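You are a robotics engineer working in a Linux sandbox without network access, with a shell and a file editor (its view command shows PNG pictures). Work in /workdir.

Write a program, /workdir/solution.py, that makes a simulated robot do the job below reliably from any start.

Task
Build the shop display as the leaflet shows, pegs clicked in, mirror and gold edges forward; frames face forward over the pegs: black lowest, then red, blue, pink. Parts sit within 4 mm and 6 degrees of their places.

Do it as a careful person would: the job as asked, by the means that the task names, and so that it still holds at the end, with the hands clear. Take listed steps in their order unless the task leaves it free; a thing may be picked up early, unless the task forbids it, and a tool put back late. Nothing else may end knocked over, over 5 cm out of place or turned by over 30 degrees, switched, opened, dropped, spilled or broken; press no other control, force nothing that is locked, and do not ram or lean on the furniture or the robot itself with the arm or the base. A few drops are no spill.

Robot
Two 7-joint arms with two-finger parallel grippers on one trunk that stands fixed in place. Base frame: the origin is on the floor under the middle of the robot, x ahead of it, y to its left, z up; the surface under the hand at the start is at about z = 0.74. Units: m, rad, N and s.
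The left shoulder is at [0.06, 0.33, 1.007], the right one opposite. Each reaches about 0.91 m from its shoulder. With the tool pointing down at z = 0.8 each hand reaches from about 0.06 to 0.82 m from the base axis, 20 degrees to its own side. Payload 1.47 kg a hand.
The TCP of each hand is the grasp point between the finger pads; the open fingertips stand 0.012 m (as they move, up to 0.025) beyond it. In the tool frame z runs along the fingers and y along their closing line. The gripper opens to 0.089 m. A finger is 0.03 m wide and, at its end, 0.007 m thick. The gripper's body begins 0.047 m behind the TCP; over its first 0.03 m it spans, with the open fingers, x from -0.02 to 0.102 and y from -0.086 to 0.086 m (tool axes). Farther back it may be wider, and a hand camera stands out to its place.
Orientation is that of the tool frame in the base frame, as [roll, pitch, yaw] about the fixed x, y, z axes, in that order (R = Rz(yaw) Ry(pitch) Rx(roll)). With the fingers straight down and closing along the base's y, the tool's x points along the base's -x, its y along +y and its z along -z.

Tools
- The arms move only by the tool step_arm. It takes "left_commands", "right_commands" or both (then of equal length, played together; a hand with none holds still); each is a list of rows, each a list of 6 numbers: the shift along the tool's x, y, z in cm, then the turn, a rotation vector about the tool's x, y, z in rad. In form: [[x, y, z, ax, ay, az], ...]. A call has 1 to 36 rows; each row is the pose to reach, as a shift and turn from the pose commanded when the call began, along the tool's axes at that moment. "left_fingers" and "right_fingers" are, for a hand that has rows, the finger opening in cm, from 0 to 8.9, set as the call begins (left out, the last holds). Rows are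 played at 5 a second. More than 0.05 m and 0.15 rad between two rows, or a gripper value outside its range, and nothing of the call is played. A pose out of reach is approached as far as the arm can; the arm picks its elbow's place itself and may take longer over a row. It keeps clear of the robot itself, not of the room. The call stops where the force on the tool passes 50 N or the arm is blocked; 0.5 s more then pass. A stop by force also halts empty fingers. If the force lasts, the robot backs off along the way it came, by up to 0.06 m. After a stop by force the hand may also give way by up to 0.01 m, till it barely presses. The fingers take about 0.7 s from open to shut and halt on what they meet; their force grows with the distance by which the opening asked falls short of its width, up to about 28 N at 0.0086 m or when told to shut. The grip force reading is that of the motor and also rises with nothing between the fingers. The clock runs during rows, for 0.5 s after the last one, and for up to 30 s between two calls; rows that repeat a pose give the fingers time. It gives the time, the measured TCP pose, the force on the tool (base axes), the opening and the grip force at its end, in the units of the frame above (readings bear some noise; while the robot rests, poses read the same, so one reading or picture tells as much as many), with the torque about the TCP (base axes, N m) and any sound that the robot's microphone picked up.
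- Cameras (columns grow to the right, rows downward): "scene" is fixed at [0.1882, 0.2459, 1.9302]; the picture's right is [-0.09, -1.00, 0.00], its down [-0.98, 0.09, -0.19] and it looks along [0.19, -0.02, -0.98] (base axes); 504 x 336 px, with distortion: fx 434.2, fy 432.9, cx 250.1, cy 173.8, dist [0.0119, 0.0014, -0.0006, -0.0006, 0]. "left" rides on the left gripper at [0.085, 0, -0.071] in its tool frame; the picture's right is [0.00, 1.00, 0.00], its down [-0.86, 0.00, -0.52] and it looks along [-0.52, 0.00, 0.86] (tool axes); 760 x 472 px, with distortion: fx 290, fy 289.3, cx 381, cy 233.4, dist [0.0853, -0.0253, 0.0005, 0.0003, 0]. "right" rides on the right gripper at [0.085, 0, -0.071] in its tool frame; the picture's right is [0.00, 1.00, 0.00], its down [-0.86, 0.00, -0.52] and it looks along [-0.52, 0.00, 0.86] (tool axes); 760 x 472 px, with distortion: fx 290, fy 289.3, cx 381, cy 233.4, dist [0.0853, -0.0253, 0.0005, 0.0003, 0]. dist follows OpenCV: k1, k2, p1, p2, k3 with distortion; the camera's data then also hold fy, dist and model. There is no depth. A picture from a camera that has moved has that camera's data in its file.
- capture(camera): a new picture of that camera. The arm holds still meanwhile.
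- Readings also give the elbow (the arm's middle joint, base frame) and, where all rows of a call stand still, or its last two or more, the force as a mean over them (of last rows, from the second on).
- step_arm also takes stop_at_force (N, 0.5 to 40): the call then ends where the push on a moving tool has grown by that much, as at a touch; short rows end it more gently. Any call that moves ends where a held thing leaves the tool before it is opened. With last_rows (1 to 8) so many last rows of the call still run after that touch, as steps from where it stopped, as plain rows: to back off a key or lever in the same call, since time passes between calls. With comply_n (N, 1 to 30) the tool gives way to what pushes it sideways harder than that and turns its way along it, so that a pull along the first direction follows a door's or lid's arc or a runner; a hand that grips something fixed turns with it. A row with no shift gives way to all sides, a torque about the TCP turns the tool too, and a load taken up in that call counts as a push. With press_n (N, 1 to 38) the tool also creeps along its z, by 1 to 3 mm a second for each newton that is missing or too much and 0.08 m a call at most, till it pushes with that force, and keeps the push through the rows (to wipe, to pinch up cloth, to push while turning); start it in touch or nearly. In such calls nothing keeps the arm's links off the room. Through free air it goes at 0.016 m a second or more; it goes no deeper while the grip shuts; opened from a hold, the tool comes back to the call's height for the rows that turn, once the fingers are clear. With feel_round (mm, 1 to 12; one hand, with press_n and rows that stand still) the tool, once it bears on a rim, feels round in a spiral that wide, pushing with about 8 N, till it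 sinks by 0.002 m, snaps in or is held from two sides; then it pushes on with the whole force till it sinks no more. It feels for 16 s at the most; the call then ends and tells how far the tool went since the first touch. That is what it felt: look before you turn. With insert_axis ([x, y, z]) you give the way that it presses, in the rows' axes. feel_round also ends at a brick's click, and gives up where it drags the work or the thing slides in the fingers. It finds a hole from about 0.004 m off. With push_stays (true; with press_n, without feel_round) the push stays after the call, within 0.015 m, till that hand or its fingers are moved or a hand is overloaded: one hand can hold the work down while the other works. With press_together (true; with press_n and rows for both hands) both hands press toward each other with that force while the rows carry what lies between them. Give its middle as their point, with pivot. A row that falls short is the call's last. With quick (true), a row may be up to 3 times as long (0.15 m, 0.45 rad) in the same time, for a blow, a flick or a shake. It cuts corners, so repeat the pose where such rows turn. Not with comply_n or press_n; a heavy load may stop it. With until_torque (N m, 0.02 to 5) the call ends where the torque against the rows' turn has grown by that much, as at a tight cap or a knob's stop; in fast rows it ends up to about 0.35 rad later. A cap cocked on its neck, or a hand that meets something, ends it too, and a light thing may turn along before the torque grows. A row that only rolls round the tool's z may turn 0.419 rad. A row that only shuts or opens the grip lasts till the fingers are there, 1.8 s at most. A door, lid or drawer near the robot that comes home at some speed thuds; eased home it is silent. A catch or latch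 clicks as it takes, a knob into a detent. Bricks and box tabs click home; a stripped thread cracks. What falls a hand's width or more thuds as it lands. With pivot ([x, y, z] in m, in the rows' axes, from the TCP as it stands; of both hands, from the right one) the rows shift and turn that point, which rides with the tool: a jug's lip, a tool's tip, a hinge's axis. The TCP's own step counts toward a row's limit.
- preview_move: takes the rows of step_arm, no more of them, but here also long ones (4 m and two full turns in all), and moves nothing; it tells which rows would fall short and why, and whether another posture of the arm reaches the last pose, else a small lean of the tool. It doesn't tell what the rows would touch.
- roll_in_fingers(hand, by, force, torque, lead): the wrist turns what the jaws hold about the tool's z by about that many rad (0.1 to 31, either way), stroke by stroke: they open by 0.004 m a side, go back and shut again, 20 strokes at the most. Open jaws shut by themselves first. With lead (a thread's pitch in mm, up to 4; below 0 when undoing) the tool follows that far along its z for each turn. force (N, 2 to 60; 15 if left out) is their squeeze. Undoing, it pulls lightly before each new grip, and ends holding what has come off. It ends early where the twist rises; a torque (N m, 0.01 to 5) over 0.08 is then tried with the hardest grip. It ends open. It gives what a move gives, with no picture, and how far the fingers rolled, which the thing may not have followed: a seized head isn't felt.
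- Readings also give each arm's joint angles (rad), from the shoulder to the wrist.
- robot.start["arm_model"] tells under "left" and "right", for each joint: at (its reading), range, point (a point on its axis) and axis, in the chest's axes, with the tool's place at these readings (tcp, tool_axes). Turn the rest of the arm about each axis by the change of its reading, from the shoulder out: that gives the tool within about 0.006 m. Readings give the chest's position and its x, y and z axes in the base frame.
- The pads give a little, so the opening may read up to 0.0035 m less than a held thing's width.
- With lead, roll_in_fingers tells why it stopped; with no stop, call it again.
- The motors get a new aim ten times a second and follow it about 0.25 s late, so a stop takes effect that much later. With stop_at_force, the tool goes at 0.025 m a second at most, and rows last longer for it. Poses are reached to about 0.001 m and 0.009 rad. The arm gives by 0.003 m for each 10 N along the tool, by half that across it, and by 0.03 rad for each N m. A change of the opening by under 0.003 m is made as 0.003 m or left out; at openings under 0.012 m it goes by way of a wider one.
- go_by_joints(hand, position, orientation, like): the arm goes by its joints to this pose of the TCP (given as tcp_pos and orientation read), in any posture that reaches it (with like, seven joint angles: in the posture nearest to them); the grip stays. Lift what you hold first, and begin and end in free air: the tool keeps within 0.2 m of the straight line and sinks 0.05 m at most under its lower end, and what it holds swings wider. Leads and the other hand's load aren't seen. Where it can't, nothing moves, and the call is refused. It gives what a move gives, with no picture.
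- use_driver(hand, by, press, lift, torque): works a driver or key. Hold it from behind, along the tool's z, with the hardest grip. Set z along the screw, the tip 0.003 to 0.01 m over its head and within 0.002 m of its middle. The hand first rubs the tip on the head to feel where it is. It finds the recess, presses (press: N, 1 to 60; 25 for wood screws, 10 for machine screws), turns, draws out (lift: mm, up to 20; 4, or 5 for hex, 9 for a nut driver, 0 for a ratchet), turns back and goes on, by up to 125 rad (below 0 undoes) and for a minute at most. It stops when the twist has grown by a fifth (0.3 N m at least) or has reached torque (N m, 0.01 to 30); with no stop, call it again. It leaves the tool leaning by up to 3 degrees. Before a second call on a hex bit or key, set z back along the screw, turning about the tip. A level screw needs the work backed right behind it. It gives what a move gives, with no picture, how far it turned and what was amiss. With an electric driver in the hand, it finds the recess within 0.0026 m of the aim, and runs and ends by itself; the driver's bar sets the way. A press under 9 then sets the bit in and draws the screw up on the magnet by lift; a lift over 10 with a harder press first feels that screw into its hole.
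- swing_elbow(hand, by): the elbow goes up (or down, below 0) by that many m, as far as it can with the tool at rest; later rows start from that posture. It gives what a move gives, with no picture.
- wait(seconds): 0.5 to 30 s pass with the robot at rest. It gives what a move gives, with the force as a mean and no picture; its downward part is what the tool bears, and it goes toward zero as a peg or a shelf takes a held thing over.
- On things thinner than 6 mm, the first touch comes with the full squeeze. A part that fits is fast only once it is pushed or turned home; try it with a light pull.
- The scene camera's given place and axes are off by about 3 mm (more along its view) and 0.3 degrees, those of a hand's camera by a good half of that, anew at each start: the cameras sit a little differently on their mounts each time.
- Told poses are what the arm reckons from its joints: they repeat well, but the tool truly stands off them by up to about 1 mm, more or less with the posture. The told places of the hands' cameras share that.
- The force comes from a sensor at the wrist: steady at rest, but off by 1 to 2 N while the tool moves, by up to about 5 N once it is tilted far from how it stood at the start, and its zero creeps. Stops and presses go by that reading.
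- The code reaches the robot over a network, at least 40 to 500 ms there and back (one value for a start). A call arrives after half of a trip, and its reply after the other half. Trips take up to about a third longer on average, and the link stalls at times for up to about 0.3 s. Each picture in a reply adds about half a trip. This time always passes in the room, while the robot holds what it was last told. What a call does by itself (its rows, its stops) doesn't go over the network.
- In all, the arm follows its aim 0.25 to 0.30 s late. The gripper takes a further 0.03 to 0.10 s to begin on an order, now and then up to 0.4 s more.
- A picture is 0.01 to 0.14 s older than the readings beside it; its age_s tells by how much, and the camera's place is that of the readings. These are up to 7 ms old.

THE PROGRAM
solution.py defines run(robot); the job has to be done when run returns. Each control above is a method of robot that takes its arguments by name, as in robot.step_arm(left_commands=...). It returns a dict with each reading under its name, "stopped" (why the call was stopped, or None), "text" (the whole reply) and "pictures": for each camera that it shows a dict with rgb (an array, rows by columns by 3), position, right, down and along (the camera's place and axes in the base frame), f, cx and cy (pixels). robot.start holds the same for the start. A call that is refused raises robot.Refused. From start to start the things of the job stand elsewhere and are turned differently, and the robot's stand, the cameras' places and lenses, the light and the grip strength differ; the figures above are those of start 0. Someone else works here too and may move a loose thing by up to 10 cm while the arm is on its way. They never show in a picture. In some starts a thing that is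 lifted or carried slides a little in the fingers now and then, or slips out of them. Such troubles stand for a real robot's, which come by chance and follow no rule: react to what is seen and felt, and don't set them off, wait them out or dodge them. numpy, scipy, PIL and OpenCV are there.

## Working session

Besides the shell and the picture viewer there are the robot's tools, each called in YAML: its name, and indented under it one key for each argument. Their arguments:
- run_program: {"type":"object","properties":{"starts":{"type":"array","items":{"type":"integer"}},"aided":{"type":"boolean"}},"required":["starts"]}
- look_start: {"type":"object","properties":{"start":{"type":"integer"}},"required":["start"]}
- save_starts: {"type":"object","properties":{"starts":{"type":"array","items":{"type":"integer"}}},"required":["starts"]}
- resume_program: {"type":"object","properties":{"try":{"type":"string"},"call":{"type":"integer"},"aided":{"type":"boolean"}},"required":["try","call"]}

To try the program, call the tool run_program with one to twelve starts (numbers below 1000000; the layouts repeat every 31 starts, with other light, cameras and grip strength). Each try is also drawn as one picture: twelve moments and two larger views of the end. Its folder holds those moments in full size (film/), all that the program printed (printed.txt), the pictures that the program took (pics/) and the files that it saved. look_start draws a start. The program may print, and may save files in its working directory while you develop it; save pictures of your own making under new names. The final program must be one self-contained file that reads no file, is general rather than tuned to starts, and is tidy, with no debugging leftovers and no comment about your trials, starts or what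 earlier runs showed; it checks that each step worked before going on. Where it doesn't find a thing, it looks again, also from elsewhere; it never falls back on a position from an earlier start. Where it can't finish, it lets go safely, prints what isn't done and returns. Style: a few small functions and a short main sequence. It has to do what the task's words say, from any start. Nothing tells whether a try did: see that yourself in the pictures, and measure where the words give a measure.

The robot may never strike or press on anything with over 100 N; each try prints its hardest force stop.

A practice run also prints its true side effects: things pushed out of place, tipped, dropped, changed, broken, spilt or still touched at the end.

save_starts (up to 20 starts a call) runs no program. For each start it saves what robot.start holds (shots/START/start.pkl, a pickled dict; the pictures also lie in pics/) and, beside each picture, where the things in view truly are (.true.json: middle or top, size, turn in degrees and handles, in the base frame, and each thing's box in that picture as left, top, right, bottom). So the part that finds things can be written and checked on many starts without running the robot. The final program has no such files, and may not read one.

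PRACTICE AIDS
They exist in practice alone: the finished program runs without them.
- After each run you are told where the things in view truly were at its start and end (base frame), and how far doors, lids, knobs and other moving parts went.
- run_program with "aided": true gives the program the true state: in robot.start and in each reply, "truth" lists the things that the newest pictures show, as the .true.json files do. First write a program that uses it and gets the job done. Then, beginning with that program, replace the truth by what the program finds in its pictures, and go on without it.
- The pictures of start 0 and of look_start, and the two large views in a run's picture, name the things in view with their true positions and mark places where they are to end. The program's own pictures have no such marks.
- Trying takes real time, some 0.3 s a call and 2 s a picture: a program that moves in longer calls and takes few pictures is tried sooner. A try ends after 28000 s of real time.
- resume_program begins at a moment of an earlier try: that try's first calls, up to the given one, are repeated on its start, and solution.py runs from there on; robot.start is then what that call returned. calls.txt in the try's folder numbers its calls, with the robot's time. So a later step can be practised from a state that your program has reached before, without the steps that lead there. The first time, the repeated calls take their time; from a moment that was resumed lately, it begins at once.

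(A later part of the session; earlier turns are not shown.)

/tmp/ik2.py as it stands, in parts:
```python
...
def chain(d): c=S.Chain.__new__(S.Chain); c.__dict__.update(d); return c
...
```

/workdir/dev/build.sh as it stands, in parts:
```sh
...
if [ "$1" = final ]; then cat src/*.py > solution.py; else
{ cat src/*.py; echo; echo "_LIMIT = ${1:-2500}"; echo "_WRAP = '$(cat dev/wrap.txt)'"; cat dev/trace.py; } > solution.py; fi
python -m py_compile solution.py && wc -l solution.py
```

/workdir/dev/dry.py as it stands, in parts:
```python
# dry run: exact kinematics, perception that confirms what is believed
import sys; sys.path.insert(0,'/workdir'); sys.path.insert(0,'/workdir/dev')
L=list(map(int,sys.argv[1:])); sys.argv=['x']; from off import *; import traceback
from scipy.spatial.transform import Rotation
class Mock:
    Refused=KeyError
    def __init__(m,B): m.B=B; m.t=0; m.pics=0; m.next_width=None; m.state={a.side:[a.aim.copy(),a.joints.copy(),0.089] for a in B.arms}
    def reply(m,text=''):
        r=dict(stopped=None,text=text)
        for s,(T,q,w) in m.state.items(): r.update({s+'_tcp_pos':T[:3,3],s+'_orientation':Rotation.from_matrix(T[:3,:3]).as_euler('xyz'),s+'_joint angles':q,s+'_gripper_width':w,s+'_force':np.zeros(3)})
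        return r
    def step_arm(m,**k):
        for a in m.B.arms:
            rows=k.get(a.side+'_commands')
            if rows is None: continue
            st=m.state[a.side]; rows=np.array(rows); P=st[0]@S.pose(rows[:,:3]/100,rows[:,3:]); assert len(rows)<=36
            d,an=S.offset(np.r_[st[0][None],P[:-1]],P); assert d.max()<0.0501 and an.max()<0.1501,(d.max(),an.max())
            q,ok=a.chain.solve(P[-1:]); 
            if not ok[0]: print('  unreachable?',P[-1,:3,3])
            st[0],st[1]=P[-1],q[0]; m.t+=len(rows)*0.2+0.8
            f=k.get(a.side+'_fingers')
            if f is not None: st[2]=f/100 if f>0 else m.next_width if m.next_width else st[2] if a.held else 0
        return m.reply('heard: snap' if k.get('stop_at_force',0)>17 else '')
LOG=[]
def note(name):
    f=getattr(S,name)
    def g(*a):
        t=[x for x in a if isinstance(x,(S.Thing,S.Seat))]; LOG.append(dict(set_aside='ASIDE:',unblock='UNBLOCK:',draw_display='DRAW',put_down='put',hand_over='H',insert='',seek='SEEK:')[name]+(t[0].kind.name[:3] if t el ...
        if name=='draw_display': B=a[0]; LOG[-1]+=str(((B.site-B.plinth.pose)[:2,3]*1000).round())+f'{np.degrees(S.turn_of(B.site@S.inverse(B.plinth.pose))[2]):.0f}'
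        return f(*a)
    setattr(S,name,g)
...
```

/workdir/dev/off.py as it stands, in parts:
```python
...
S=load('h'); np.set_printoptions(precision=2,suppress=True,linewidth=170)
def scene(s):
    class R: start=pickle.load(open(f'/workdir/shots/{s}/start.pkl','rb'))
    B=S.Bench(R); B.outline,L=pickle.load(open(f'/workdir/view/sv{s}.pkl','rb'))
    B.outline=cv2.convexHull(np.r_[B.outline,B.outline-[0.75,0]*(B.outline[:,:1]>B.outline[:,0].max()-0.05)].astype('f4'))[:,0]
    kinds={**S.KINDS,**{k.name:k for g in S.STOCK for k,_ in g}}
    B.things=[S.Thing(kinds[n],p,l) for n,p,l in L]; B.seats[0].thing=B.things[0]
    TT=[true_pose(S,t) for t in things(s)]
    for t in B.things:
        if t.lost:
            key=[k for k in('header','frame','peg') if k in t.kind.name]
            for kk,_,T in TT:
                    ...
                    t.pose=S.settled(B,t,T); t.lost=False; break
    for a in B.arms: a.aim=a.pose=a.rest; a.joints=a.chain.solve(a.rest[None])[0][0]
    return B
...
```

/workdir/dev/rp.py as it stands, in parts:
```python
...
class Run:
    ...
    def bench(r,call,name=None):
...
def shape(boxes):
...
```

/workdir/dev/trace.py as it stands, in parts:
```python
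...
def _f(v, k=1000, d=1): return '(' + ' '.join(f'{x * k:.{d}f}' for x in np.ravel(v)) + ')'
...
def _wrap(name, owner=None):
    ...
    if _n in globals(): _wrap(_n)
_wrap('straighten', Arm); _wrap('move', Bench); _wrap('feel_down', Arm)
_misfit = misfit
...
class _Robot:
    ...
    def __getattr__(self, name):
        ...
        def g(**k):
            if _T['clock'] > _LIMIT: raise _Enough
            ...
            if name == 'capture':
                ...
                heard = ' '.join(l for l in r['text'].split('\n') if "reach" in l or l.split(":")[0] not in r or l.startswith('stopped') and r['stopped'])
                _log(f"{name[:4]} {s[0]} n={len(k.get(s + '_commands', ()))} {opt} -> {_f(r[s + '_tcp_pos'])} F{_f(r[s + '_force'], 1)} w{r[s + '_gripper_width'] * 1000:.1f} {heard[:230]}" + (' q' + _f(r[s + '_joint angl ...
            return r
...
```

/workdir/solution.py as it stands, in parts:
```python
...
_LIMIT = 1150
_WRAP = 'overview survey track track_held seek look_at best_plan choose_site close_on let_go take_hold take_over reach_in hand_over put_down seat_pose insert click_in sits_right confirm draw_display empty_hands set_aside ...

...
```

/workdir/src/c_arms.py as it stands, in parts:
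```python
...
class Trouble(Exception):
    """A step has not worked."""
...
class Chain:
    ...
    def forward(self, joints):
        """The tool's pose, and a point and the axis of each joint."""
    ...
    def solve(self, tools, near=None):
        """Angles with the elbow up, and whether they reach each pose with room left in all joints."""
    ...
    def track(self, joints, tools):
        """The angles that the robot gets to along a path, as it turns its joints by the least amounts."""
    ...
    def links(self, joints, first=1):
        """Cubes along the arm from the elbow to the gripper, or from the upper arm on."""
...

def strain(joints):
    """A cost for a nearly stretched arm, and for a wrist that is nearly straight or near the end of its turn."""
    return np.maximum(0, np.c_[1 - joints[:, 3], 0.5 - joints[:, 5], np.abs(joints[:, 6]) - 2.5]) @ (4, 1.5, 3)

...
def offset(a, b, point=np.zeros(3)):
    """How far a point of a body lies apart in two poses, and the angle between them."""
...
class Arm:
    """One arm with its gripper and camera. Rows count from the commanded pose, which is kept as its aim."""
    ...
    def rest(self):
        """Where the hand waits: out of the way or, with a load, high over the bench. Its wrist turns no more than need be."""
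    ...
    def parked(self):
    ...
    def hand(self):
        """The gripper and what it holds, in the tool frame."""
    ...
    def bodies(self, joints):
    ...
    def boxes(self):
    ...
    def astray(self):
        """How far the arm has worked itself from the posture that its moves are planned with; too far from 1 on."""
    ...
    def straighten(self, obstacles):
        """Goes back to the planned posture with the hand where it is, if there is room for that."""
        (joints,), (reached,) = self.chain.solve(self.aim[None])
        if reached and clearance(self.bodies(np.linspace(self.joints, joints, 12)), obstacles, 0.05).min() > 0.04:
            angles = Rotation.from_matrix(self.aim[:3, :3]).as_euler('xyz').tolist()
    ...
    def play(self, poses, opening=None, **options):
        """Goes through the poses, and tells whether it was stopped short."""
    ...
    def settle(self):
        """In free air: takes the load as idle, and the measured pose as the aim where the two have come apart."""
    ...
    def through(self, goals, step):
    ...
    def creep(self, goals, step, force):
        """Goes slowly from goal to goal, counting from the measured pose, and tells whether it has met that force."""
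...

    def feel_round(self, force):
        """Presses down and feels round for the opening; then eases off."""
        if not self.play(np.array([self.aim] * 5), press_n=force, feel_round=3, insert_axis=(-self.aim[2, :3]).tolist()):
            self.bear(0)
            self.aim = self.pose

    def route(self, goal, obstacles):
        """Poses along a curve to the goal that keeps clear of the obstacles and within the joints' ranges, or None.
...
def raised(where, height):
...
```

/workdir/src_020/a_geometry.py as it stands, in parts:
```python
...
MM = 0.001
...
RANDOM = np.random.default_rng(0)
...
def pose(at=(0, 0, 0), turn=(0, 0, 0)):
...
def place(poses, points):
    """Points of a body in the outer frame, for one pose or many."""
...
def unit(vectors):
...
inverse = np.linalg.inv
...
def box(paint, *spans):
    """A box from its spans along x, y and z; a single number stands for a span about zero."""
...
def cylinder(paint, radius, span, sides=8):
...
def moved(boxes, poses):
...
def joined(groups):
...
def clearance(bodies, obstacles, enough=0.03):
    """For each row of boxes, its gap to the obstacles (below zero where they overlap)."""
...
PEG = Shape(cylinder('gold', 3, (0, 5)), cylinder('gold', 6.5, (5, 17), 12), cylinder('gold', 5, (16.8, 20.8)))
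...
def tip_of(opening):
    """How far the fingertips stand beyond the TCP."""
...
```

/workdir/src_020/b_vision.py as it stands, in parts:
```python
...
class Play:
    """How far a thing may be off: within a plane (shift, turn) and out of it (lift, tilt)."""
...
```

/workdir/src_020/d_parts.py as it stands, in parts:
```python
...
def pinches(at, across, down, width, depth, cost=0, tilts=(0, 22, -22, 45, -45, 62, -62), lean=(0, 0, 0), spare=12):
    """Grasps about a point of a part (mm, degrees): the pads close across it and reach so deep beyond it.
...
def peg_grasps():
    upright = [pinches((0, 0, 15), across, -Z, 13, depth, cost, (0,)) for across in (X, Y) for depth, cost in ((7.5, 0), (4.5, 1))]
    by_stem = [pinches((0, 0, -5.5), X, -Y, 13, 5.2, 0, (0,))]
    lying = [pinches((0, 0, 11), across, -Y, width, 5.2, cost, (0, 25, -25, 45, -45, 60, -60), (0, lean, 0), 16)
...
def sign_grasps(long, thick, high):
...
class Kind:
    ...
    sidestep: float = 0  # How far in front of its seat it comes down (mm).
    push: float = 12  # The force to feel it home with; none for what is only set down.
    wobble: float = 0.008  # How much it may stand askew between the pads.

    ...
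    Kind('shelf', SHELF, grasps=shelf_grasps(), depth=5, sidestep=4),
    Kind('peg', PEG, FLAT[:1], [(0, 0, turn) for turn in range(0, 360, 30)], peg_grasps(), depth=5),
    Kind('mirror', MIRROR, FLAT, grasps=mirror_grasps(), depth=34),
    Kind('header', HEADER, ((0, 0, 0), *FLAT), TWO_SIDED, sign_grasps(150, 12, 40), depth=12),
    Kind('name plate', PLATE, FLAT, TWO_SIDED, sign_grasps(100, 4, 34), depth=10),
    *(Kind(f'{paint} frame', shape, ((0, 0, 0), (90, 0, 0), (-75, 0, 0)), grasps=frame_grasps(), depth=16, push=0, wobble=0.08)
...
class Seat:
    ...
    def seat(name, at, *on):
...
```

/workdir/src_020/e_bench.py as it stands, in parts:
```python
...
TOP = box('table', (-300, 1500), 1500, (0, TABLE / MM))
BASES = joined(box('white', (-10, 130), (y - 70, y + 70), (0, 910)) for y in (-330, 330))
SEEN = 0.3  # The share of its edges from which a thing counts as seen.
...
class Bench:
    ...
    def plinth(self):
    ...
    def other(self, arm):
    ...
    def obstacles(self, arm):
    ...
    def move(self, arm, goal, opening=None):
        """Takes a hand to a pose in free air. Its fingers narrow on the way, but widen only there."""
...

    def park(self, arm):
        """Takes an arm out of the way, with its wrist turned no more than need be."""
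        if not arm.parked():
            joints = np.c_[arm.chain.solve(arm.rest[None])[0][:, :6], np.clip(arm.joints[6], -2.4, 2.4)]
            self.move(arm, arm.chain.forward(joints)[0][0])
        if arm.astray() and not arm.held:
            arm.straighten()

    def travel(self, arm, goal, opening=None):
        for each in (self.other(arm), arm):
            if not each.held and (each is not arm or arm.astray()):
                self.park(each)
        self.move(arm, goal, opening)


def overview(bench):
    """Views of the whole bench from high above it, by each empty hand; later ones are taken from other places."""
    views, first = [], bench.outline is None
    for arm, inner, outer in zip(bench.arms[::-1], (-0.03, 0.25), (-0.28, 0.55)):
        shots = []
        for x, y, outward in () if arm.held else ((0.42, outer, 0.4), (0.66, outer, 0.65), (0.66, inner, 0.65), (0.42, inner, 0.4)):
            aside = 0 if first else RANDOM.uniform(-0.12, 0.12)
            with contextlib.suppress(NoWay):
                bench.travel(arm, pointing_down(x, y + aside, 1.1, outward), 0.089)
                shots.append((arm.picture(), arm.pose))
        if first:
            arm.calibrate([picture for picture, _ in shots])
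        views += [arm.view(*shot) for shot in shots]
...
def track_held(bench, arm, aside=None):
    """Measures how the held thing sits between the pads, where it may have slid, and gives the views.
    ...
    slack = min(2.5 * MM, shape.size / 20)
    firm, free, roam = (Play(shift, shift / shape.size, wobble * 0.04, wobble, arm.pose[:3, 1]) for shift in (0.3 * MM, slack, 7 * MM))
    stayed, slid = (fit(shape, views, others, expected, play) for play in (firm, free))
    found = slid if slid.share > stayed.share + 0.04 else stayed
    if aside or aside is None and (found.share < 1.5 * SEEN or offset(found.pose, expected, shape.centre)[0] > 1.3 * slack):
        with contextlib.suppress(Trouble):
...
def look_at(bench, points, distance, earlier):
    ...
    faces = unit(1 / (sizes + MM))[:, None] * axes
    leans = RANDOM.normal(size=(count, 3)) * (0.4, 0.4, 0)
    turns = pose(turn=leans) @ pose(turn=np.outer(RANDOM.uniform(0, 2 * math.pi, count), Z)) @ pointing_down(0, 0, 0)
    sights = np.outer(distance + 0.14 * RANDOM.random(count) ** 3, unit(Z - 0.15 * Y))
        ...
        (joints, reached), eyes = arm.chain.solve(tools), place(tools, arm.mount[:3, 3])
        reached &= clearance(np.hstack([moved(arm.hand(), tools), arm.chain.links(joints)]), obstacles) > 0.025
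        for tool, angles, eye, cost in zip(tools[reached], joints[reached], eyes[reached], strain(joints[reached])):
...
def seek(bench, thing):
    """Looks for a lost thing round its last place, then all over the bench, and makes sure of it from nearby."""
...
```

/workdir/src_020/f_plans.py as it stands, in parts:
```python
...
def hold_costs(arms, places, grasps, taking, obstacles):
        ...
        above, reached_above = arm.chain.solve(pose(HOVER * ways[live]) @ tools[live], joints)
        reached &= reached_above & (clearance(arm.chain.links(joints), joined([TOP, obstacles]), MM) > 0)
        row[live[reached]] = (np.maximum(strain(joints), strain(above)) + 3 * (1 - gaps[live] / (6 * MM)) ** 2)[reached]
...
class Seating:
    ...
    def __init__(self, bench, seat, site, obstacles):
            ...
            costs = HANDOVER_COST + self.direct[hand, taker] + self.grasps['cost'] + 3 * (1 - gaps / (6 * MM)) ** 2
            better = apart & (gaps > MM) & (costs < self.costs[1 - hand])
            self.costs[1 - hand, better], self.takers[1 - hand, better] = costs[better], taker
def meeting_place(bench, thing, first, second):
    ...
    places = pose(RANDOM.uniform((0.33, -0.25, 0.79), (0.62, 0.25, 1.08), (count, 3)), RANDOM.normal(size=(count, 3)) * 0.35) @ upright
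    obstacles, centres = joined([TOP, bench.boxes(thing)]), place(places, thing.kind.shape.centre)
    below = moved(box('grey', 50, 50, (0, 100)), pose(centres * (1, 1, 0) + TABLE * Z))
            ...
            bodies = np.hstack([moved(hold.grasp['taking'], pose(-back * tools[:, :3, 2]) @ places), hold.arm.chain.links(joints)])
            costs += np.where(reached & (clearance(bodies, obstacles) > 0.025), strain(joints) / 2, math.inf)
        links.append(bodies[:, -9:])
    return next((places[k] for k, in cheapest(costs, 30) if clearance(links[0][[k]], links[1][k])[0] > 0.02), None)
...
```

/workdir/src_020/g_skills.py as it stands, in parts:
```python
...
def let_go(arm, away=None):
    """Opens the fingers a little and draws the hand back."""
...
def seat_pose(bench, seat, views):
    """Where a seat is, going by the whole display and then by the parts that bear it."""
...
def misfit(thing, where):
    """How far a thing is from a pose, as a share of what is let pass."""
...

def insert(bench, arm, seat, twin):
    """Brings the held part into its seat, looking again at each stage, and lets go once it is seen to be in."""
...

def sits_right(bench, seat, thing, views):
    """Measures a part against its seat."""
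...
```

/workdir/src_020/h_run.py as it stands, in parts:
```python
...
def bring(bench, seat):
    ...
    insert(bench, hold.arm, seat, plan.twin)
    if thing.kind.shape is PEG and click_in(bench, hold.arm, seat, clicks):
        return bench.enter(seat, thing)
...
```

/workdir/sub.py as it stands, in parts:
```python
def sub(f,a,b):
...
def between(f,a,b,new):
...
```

```bash
cd /workdir && python - <<'E'
from sub import *
f='src/c_arms.py'
sub(f,"obstacles, 0.05).min() > 0.04:","obstacles, 0.07).min() > 0.06:")
between(f,'    def feel_round(self, force):','    def route(self','''    def feel_round(self, force):
        """Presses down and feels round for the opening."""
        if not self.play(np.array([self.aim] * 5), press_n=force, feel_round=3, insert_axis=(-self.aim[2, :3]).tolist()):
            self.bear(2)
            self.aim = self.pose

''')
f='src/e_bench.py'
sub(f,"BASES = joined(box('white', (-10, 130), (y - 70, y + 70), (0, 910)) for y in (-330, 330))","BASES = moved(cylinder('white', 112, (0, 1100)), pose([(0.06, 0.33, 0), (0.06, -0.33, 0)])).ravel()")
between(f,'    def park(self, arm):','def overview','''    def park(self, arm):
        """Takes an arm out of the way, straight up first if it finds no other way, and puts its posture right."""
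        if not arm.parked():
            try:
                self.move(arm, arm.rest())
            except NoWay:
                self.move(arm, raised(arm.aim, max(0.05, 1.05 - arm.aim[2, 3])))
                arm.straighten(self.obstacles(arm))
                self.move(arm, arm.rest())
        if arm.astray() > 0.5:
            arm.straighten(self.obstacles(arm))

    def travel(self, arm, goal, opening=None):
        """Moves a hand with the other one out of its way, by way of its own place of rest if need be."""
        if not self.other(arm).held:
            with contextlib.suppress(NoWay):
                self.park(self.other(arm))
        if arm.astray() > 1:
            arm.straighten(self.obstacles(arm))
        try:
            self.move(arm, goal, opening)
        except NoWay:
            self.park(arm)
            self.move(arm, goal, opening)


''')
sub(f,"""    firm, free, roam = (Play(shift, shift / shape.size, wobble * 0.04, wobble, arm.pose[:3, 1]) for shift in (0.3 * MM, slack, 7 * MM))""",
"""    firm, free, roam = (Play(shift, shift / max(shape.size, 0.1), wobble * 0.04, wobble, arm.pose[:3, 1])
                        for shift in (0.3 * MM, slack, 7 * MM))""")
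sub(f,"""    if aside or aside is None and (found.share < 1.5 * SEEN or offset(found.pose, expected, shape.centre)[0] > 1.3 * slack):""",
"""    doubt = found.share < SEEN * (0.7 if shape is PEG else 1.5) or offset(found.pose, expected, shape.centre)[0] > 1.3 * slack
    if aside or aside is None and doubt:""")
sub(f,"""    leans = RANDOM.normal(size=(count, 3)) * (0.4, 0.4, 0)
""","""    leans = np.clip(RANDOM.normal(size=(count, 3)) * (0.4, 0.4, 0), -0.75, 0.75)
""")
sub(f,"clearance(np.hstack([moved(arm.hand(), tools), arm.chain.links(joints)]), obstacles) > 0.025","clearance(arm.bodies(joints), obstacles) > 0.029")
f='src/f_plans.py'
sub(f,"clearance(arm.chain.links(joints), joined([TOP, obstacles]), MM) > 0","clearance(arm.chain.links(joints), joined([TOP, BASES, obstacles]), MM) > 0")
sub(f,"""    obstacles, centres = joined([TOP, bench.boxes(thing)]), place(places, thing.kind.shape.centre)""","""    obstacles, centres = joined([TOP, bench.boxes(thing), BASES]), place(places, thing.kind.shape.centre)""")
sub(f,"""strain(joints) / 2, math.inf)
        links.append(bodies[:, -9:])""","""strain(joints, 1) / 2, math.inf)
        links.append(hold.arm.chain.links(joints, 0))""")
f='src/c_arms.py'
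sub(f,'''def strain(joints):
    """A cost for a nearly stretched arm, and for a wrist that is nearly straight or near the end of its turn."""
    return np.maximum(0, np.c_[1 - joints[:, 3], 0.5 - joints[:, 5], np.abs(joints[:, 6]) - 2.5]) @ (4, 1.5, 3)''',
'''def strain(joints, bend=0.5):
    """A cost for a nearly stretched arm, and for a wrist that is less bent than this or near the end of its turn."""
    return np.maximum(0, np.c_[1 - joints[:, 3], bend - joints[:, 5], np.abs(joints[:, 6]) - 2.5]) @ (4, 3 * bend, 3)''')

f='src/d_parts.py'
sub(f,"for depth, cost in ((7.5, 0), (4.5, 1))]","for depth, cost in ((7.5, 0), (5.5, 1))]")
sub(f,"by_stem = [pinches((0, 0, -5.5), X,","by_stem = [pinches((0, 0, -6.4), X,")
sub(f,"""    push: float = 12  # The force to feel it home with; none for what is only set down.
""","""    push: float = 12  # The force to feel it home with; none for what is only set down.
""")
sub(f,"peg_grasps(), depth=5),","peg_grasps(), depth=5, push=5),")
sub(f,"sign_grasps(150, 12, 40), depth=12),","sign_grasps(150, 12, 40), depth=12, push=8),")
sub(f,"sign_grasps(100, 4, 34), depth=10),","sign_grasps(100, 4, 34), depth=10, push=8),")
sub('src/f_plans.py',"better = apart & (gaps > MM) &","better = apart & (gaps > 0.9 * MM) &")

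f='src/g_skills.py'
between(f,'def insert(bench, arm, seat, twin):','def sits_right(','''def work_in(arm, kind, home, step):
    """Lowers a part to its home pose. If it lands on the rim, it is tried a step to each side, and then felt in."""
    def height():
        return (arm.pose - home)[2, 3]

    def touch_down(aside):
        over = pose(aside + (min(height(), kind.depth * MM) + 2.5 * MM) * Z) @ home
        arm.creep([raised(arm.pose, max(0, (over - arm.pose)[2, 3])), over, over, pose(aside - 1.5 * MM * Z) @ home], 0.0013, 3.5)
        return height() < 0.55 * min(kind.depth, 12) * MM

    if not touch_down(np.zeros(3)) and kind.push:
        along = unit(np.cross(Z, arm.pose[:3, 1]))
        along *= step * math.copysign(1, np.cross((arm.load - arm.idle)[1], Z) @ along)
        if not any(touch_down(side * along) for side in (1, -1, 0)):
            arm.feel_round(kind.push)
    if kind.push and height() < 0.55 * min(kind.depth, 12) * MM:
        arm.bear(16 if kind.shape is PEG else 0.7 * kind.push)
        arm.bear(1)


def insert(bench, arm, seat, twin):
    """Brings the held part into its seat, looking again at each stage, and lets go once it is seen to be in."""
    thing, kind, where, clicks = arm.held, seat.kind, bench.plinth.pose @ seat.at, arm.clicks

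    def goal(above, ahead=kind.sidestep):
        return where @ pose(np.array([0, -ahead, above]) * MM) @ twin @ inverse(arm.grip)

    def look_again(aside=None):
        nonlocal where
        where = seat_pose(bench, seat, track_held(bench, arm, aside))
        return misfit(thing, where) < 1

    def lower(step):
        if bench.plinth.lost or offset(arm.pose, goal(kind.depth + 26))[0] > 0.014:
            return False
        if arm.creep([goal(kind.depth + 20), goal(kind.depth + 5)], 0.005, 5):
            look_again(True)
            return False
        arm.settle()
        look_again(False)
        if bench.plinth.lost or offset(arm.pose, goal(kind.depth + 5))[0] > 0.007:
            return False
        work_in(arm, kind, goal(0, 0), step)
        return kind.shape is PEG and arm.clicks > clicks or look_again(False) or look_again(True)

    for step in (1.8, 3, 1.3, 2.2, 3.8):
        bench.travel(arm, goal(kind.depth + 26))
        start = arm.aim
        look_again()
        if lower(step * MM):
            return let_go(arm)
        arm.shift((start - arm.aim)[2, 3] * Z, 0.006)
        arm.settle()
        if bench.plinth.lost:
            bench.park(arm)
            seek(bench, bench.plinth)
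            where = bench.plinth.pose @ seat.at
    raise Trouble(f'the {kind.name} does not go into its place')


def click_in(arm, top):
    """Presses on the top of a peg with the shut fingertips, harder each time, and tells whether it has clicked."""
    touch, clicks = pose(top + tip_of(0) * Z - arm.aim[:3, 3]) @ arm.aim, arm.clicks
    arm.play(arm.through([raised(touch, 0.02), raised(touch, 0.02), raised(touch, 0.008)], 0.008), 0)
    arm.settle()
    if arm.creep([raised(touch, 0.005), raised(touch, -0.004)], 0.002, 4):
        for force in (15, 25, 35, 44):
            if arm.clicks == clicks:
                arm.bear(force)
    arm.play(arm.through([raised(touch, 0.04)], 0.012), 0.03)
    return arm.clicks > clicks


''')
f='src/h_run.py'
sub(f,"""    if thing.kind.shape is PEG and click_in(bench, hold.arm, seat, clicks):""","""    if thing.kind.shape is PEG and (hold.arm.clicks > clicks or click_in(hold.arm, place(thing.pose, 21 * MM * Z))):""")
sub('dev/off.py',"for a in B.arms: a.aim=a.pose=a.rest; a.joints=a.chain.solve(a.rest[None])[0][0]","for a in B.arms: a.aim=a.pose=a.rest(); a.joints=a.chain.solve(a.aim[None])[0][0]")
sub('dev/trace.py',"_wrap('feel_down', Arm)","_wrap('feel_round', Arm); _wrap('bear', Arm); _wrap('park', Bench)")
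sub('dev/trace.py',"""F{_f(r[s + '_force'], 1)} w""","""F{_f(r[s + '_force'], 1)}{' M' + _f(r[s + '_moment'], 1, 2) if r['stopped'] else ''}{' SNAP' * ('snap' in r['text'])} w""")
sub('dev/wrap.txt',"insert click_in","insert work_in click_in")
E
python - <<'E'
import sys; sys.path.insert(0,'/workdir')
from sub import *
f='/workdir/dev/dry.py'
between(f,'class Mock:','LOG=[]','''class Mock:
    Refused=KeyError
    def __init__(m,B): m.B=B; m.t=0; m.pics=0; m.next_width=None; m.state={a.side:[a.aim.copy(),a.joints.copy(),0.089] for a in B.arms}; m.bear=False
    def reply(m,text=''):
        r=dict(stopped=None,text=text)
        for s,(T,q,w) in m.state.items(): r.update({s+'_tcp_pos':T[:3,3],s+'_orientation':Rotation.from_matrix(T[:3,:3]).as_euler('xyz'),s+'_joint angles':q,s+'_gripper_width':w,s+'_force':np.zeros(3),s+'_moment':np.zeros(3)})
        return r
    def go_by_joints(m,hand,position,orientation,like): m.state[hand][1]=np.array(like); m.t+=3; LOG.append('go'); return m.reply()
    def step_arm(m,**k):
        text=''
        for a in m.B.arms:
            rows=k.get(a.side+'_commands')
            if rows is None: continue
            st=m.state[a.side]; rows=np.array(rows); P=st[0]@S.pose(rows[:,:3]/100,rows[:,3:]); assert len(rows)<=36
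            d,an=S.offset(np.r_[st[0][None],P[:-1]],P); assert d.max()<0.0501 and an.max()<0.1501,(d.max(),an.max())
            Q=a.chain.track(st[1],P); bad=((Q<a.chain.low-0.15-[0,0,0,.4,0,0,0])|(Q>a.chain.high+0.15)).any(1)|(S.offset(a.chain.forward(Q)[0],P)[0]>0.003)
            n=bad.argmax() if bad.any() else len(P)
            if bad.any(): text='out of reach'; LOG.append('REACH'+str(Q[n].round(1)))
            if n: st[0],st[1]=P[n-1],Q[n-1]
            m.t+=n*0.2+0.8
            f=k.get(a.side+'_fingers')
            if f is not None: st[2]=f/100 if f>0 else m.next_width if m.next_width else st[2] if a.held else 0
        return m.reply(text)
def bear(arm,force,rounds=4): arm.robot.t+=1.6; arm.clicks+=force>15
S.Arm.bear=bear
''')
sub(f,"LOG=[]\n","LOG=[]\nrt=S.Arm.route\ndef route(arm,goal,obs):\n    r=rt(arm,goal,obs)\n    if r is None: LOG.append('noroute')\n    return r\nS.Arm.route=route\n")
E
cd /workdir && time dev/both.sh dev/dry.py 0 1 3 4 5 22
```

```text
 0 sid sid go she she she she put H peg H peg H peg go H peg go mir hea nam go bla red blu pin noroute REACH[-0.4 -0.3 -0.7  1.5  0.3  1.9 -2.3] [the display is built] robot 782s pics 120 cpu 43s
 3 ASIDE:peg put ASIDE:peg put sid sid DRAW[-142.  -29.]1 she she she she H peg go H peg H peg put go H peg go mir hea nam bla red blu pin [the display is built] robot 819s pics 129 cpu 123s
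 5 ASIDE:peg put sid sid she she she she H peg H peg H peg go put H peg mir hea nam go bla red go blu pin go [the display is built] robot 811s pics 124 cpu 49s
 1 sid sid she she she she H peg put H peg go H peg put go H peg mir hea nam bla red REACH[ 1.8 -0.5 -1.   2.3  0.1  0.6 -1.1] blu pin REACH[ 2.1 -0.1 -1.5  2.3  0.6  0.7  2.1] go go [the display is built] robot 816s pics 123 cpu 47s
 4 sid REACH[ 0.8 -0.  -1.   2.7 -0.1  0.1 -3.1] REACH[ 0.8 -0.  -1.   2.7 -0.1  0.1 -3.1] [the fingers met something at the side panel] SEEK:sid H sid go she she she she H peg H peg put put H peg go H peg mir hea nam bla red blu put pin go go [the display is built] robot 858s pics 131 cpu 47s
22 SEEK:peg sid sid she she she she H peg go go peg put put H peg H peg mir REACH[ 1.4  0.5 -1.7  1.6  0.3  1.7  0.5] go hea nam bla red blu put go pin [the display is built] robot 806s pics 126 cpu 49s
real	3m38.955s
user	6m1.492s
sys	0m2.331s
```

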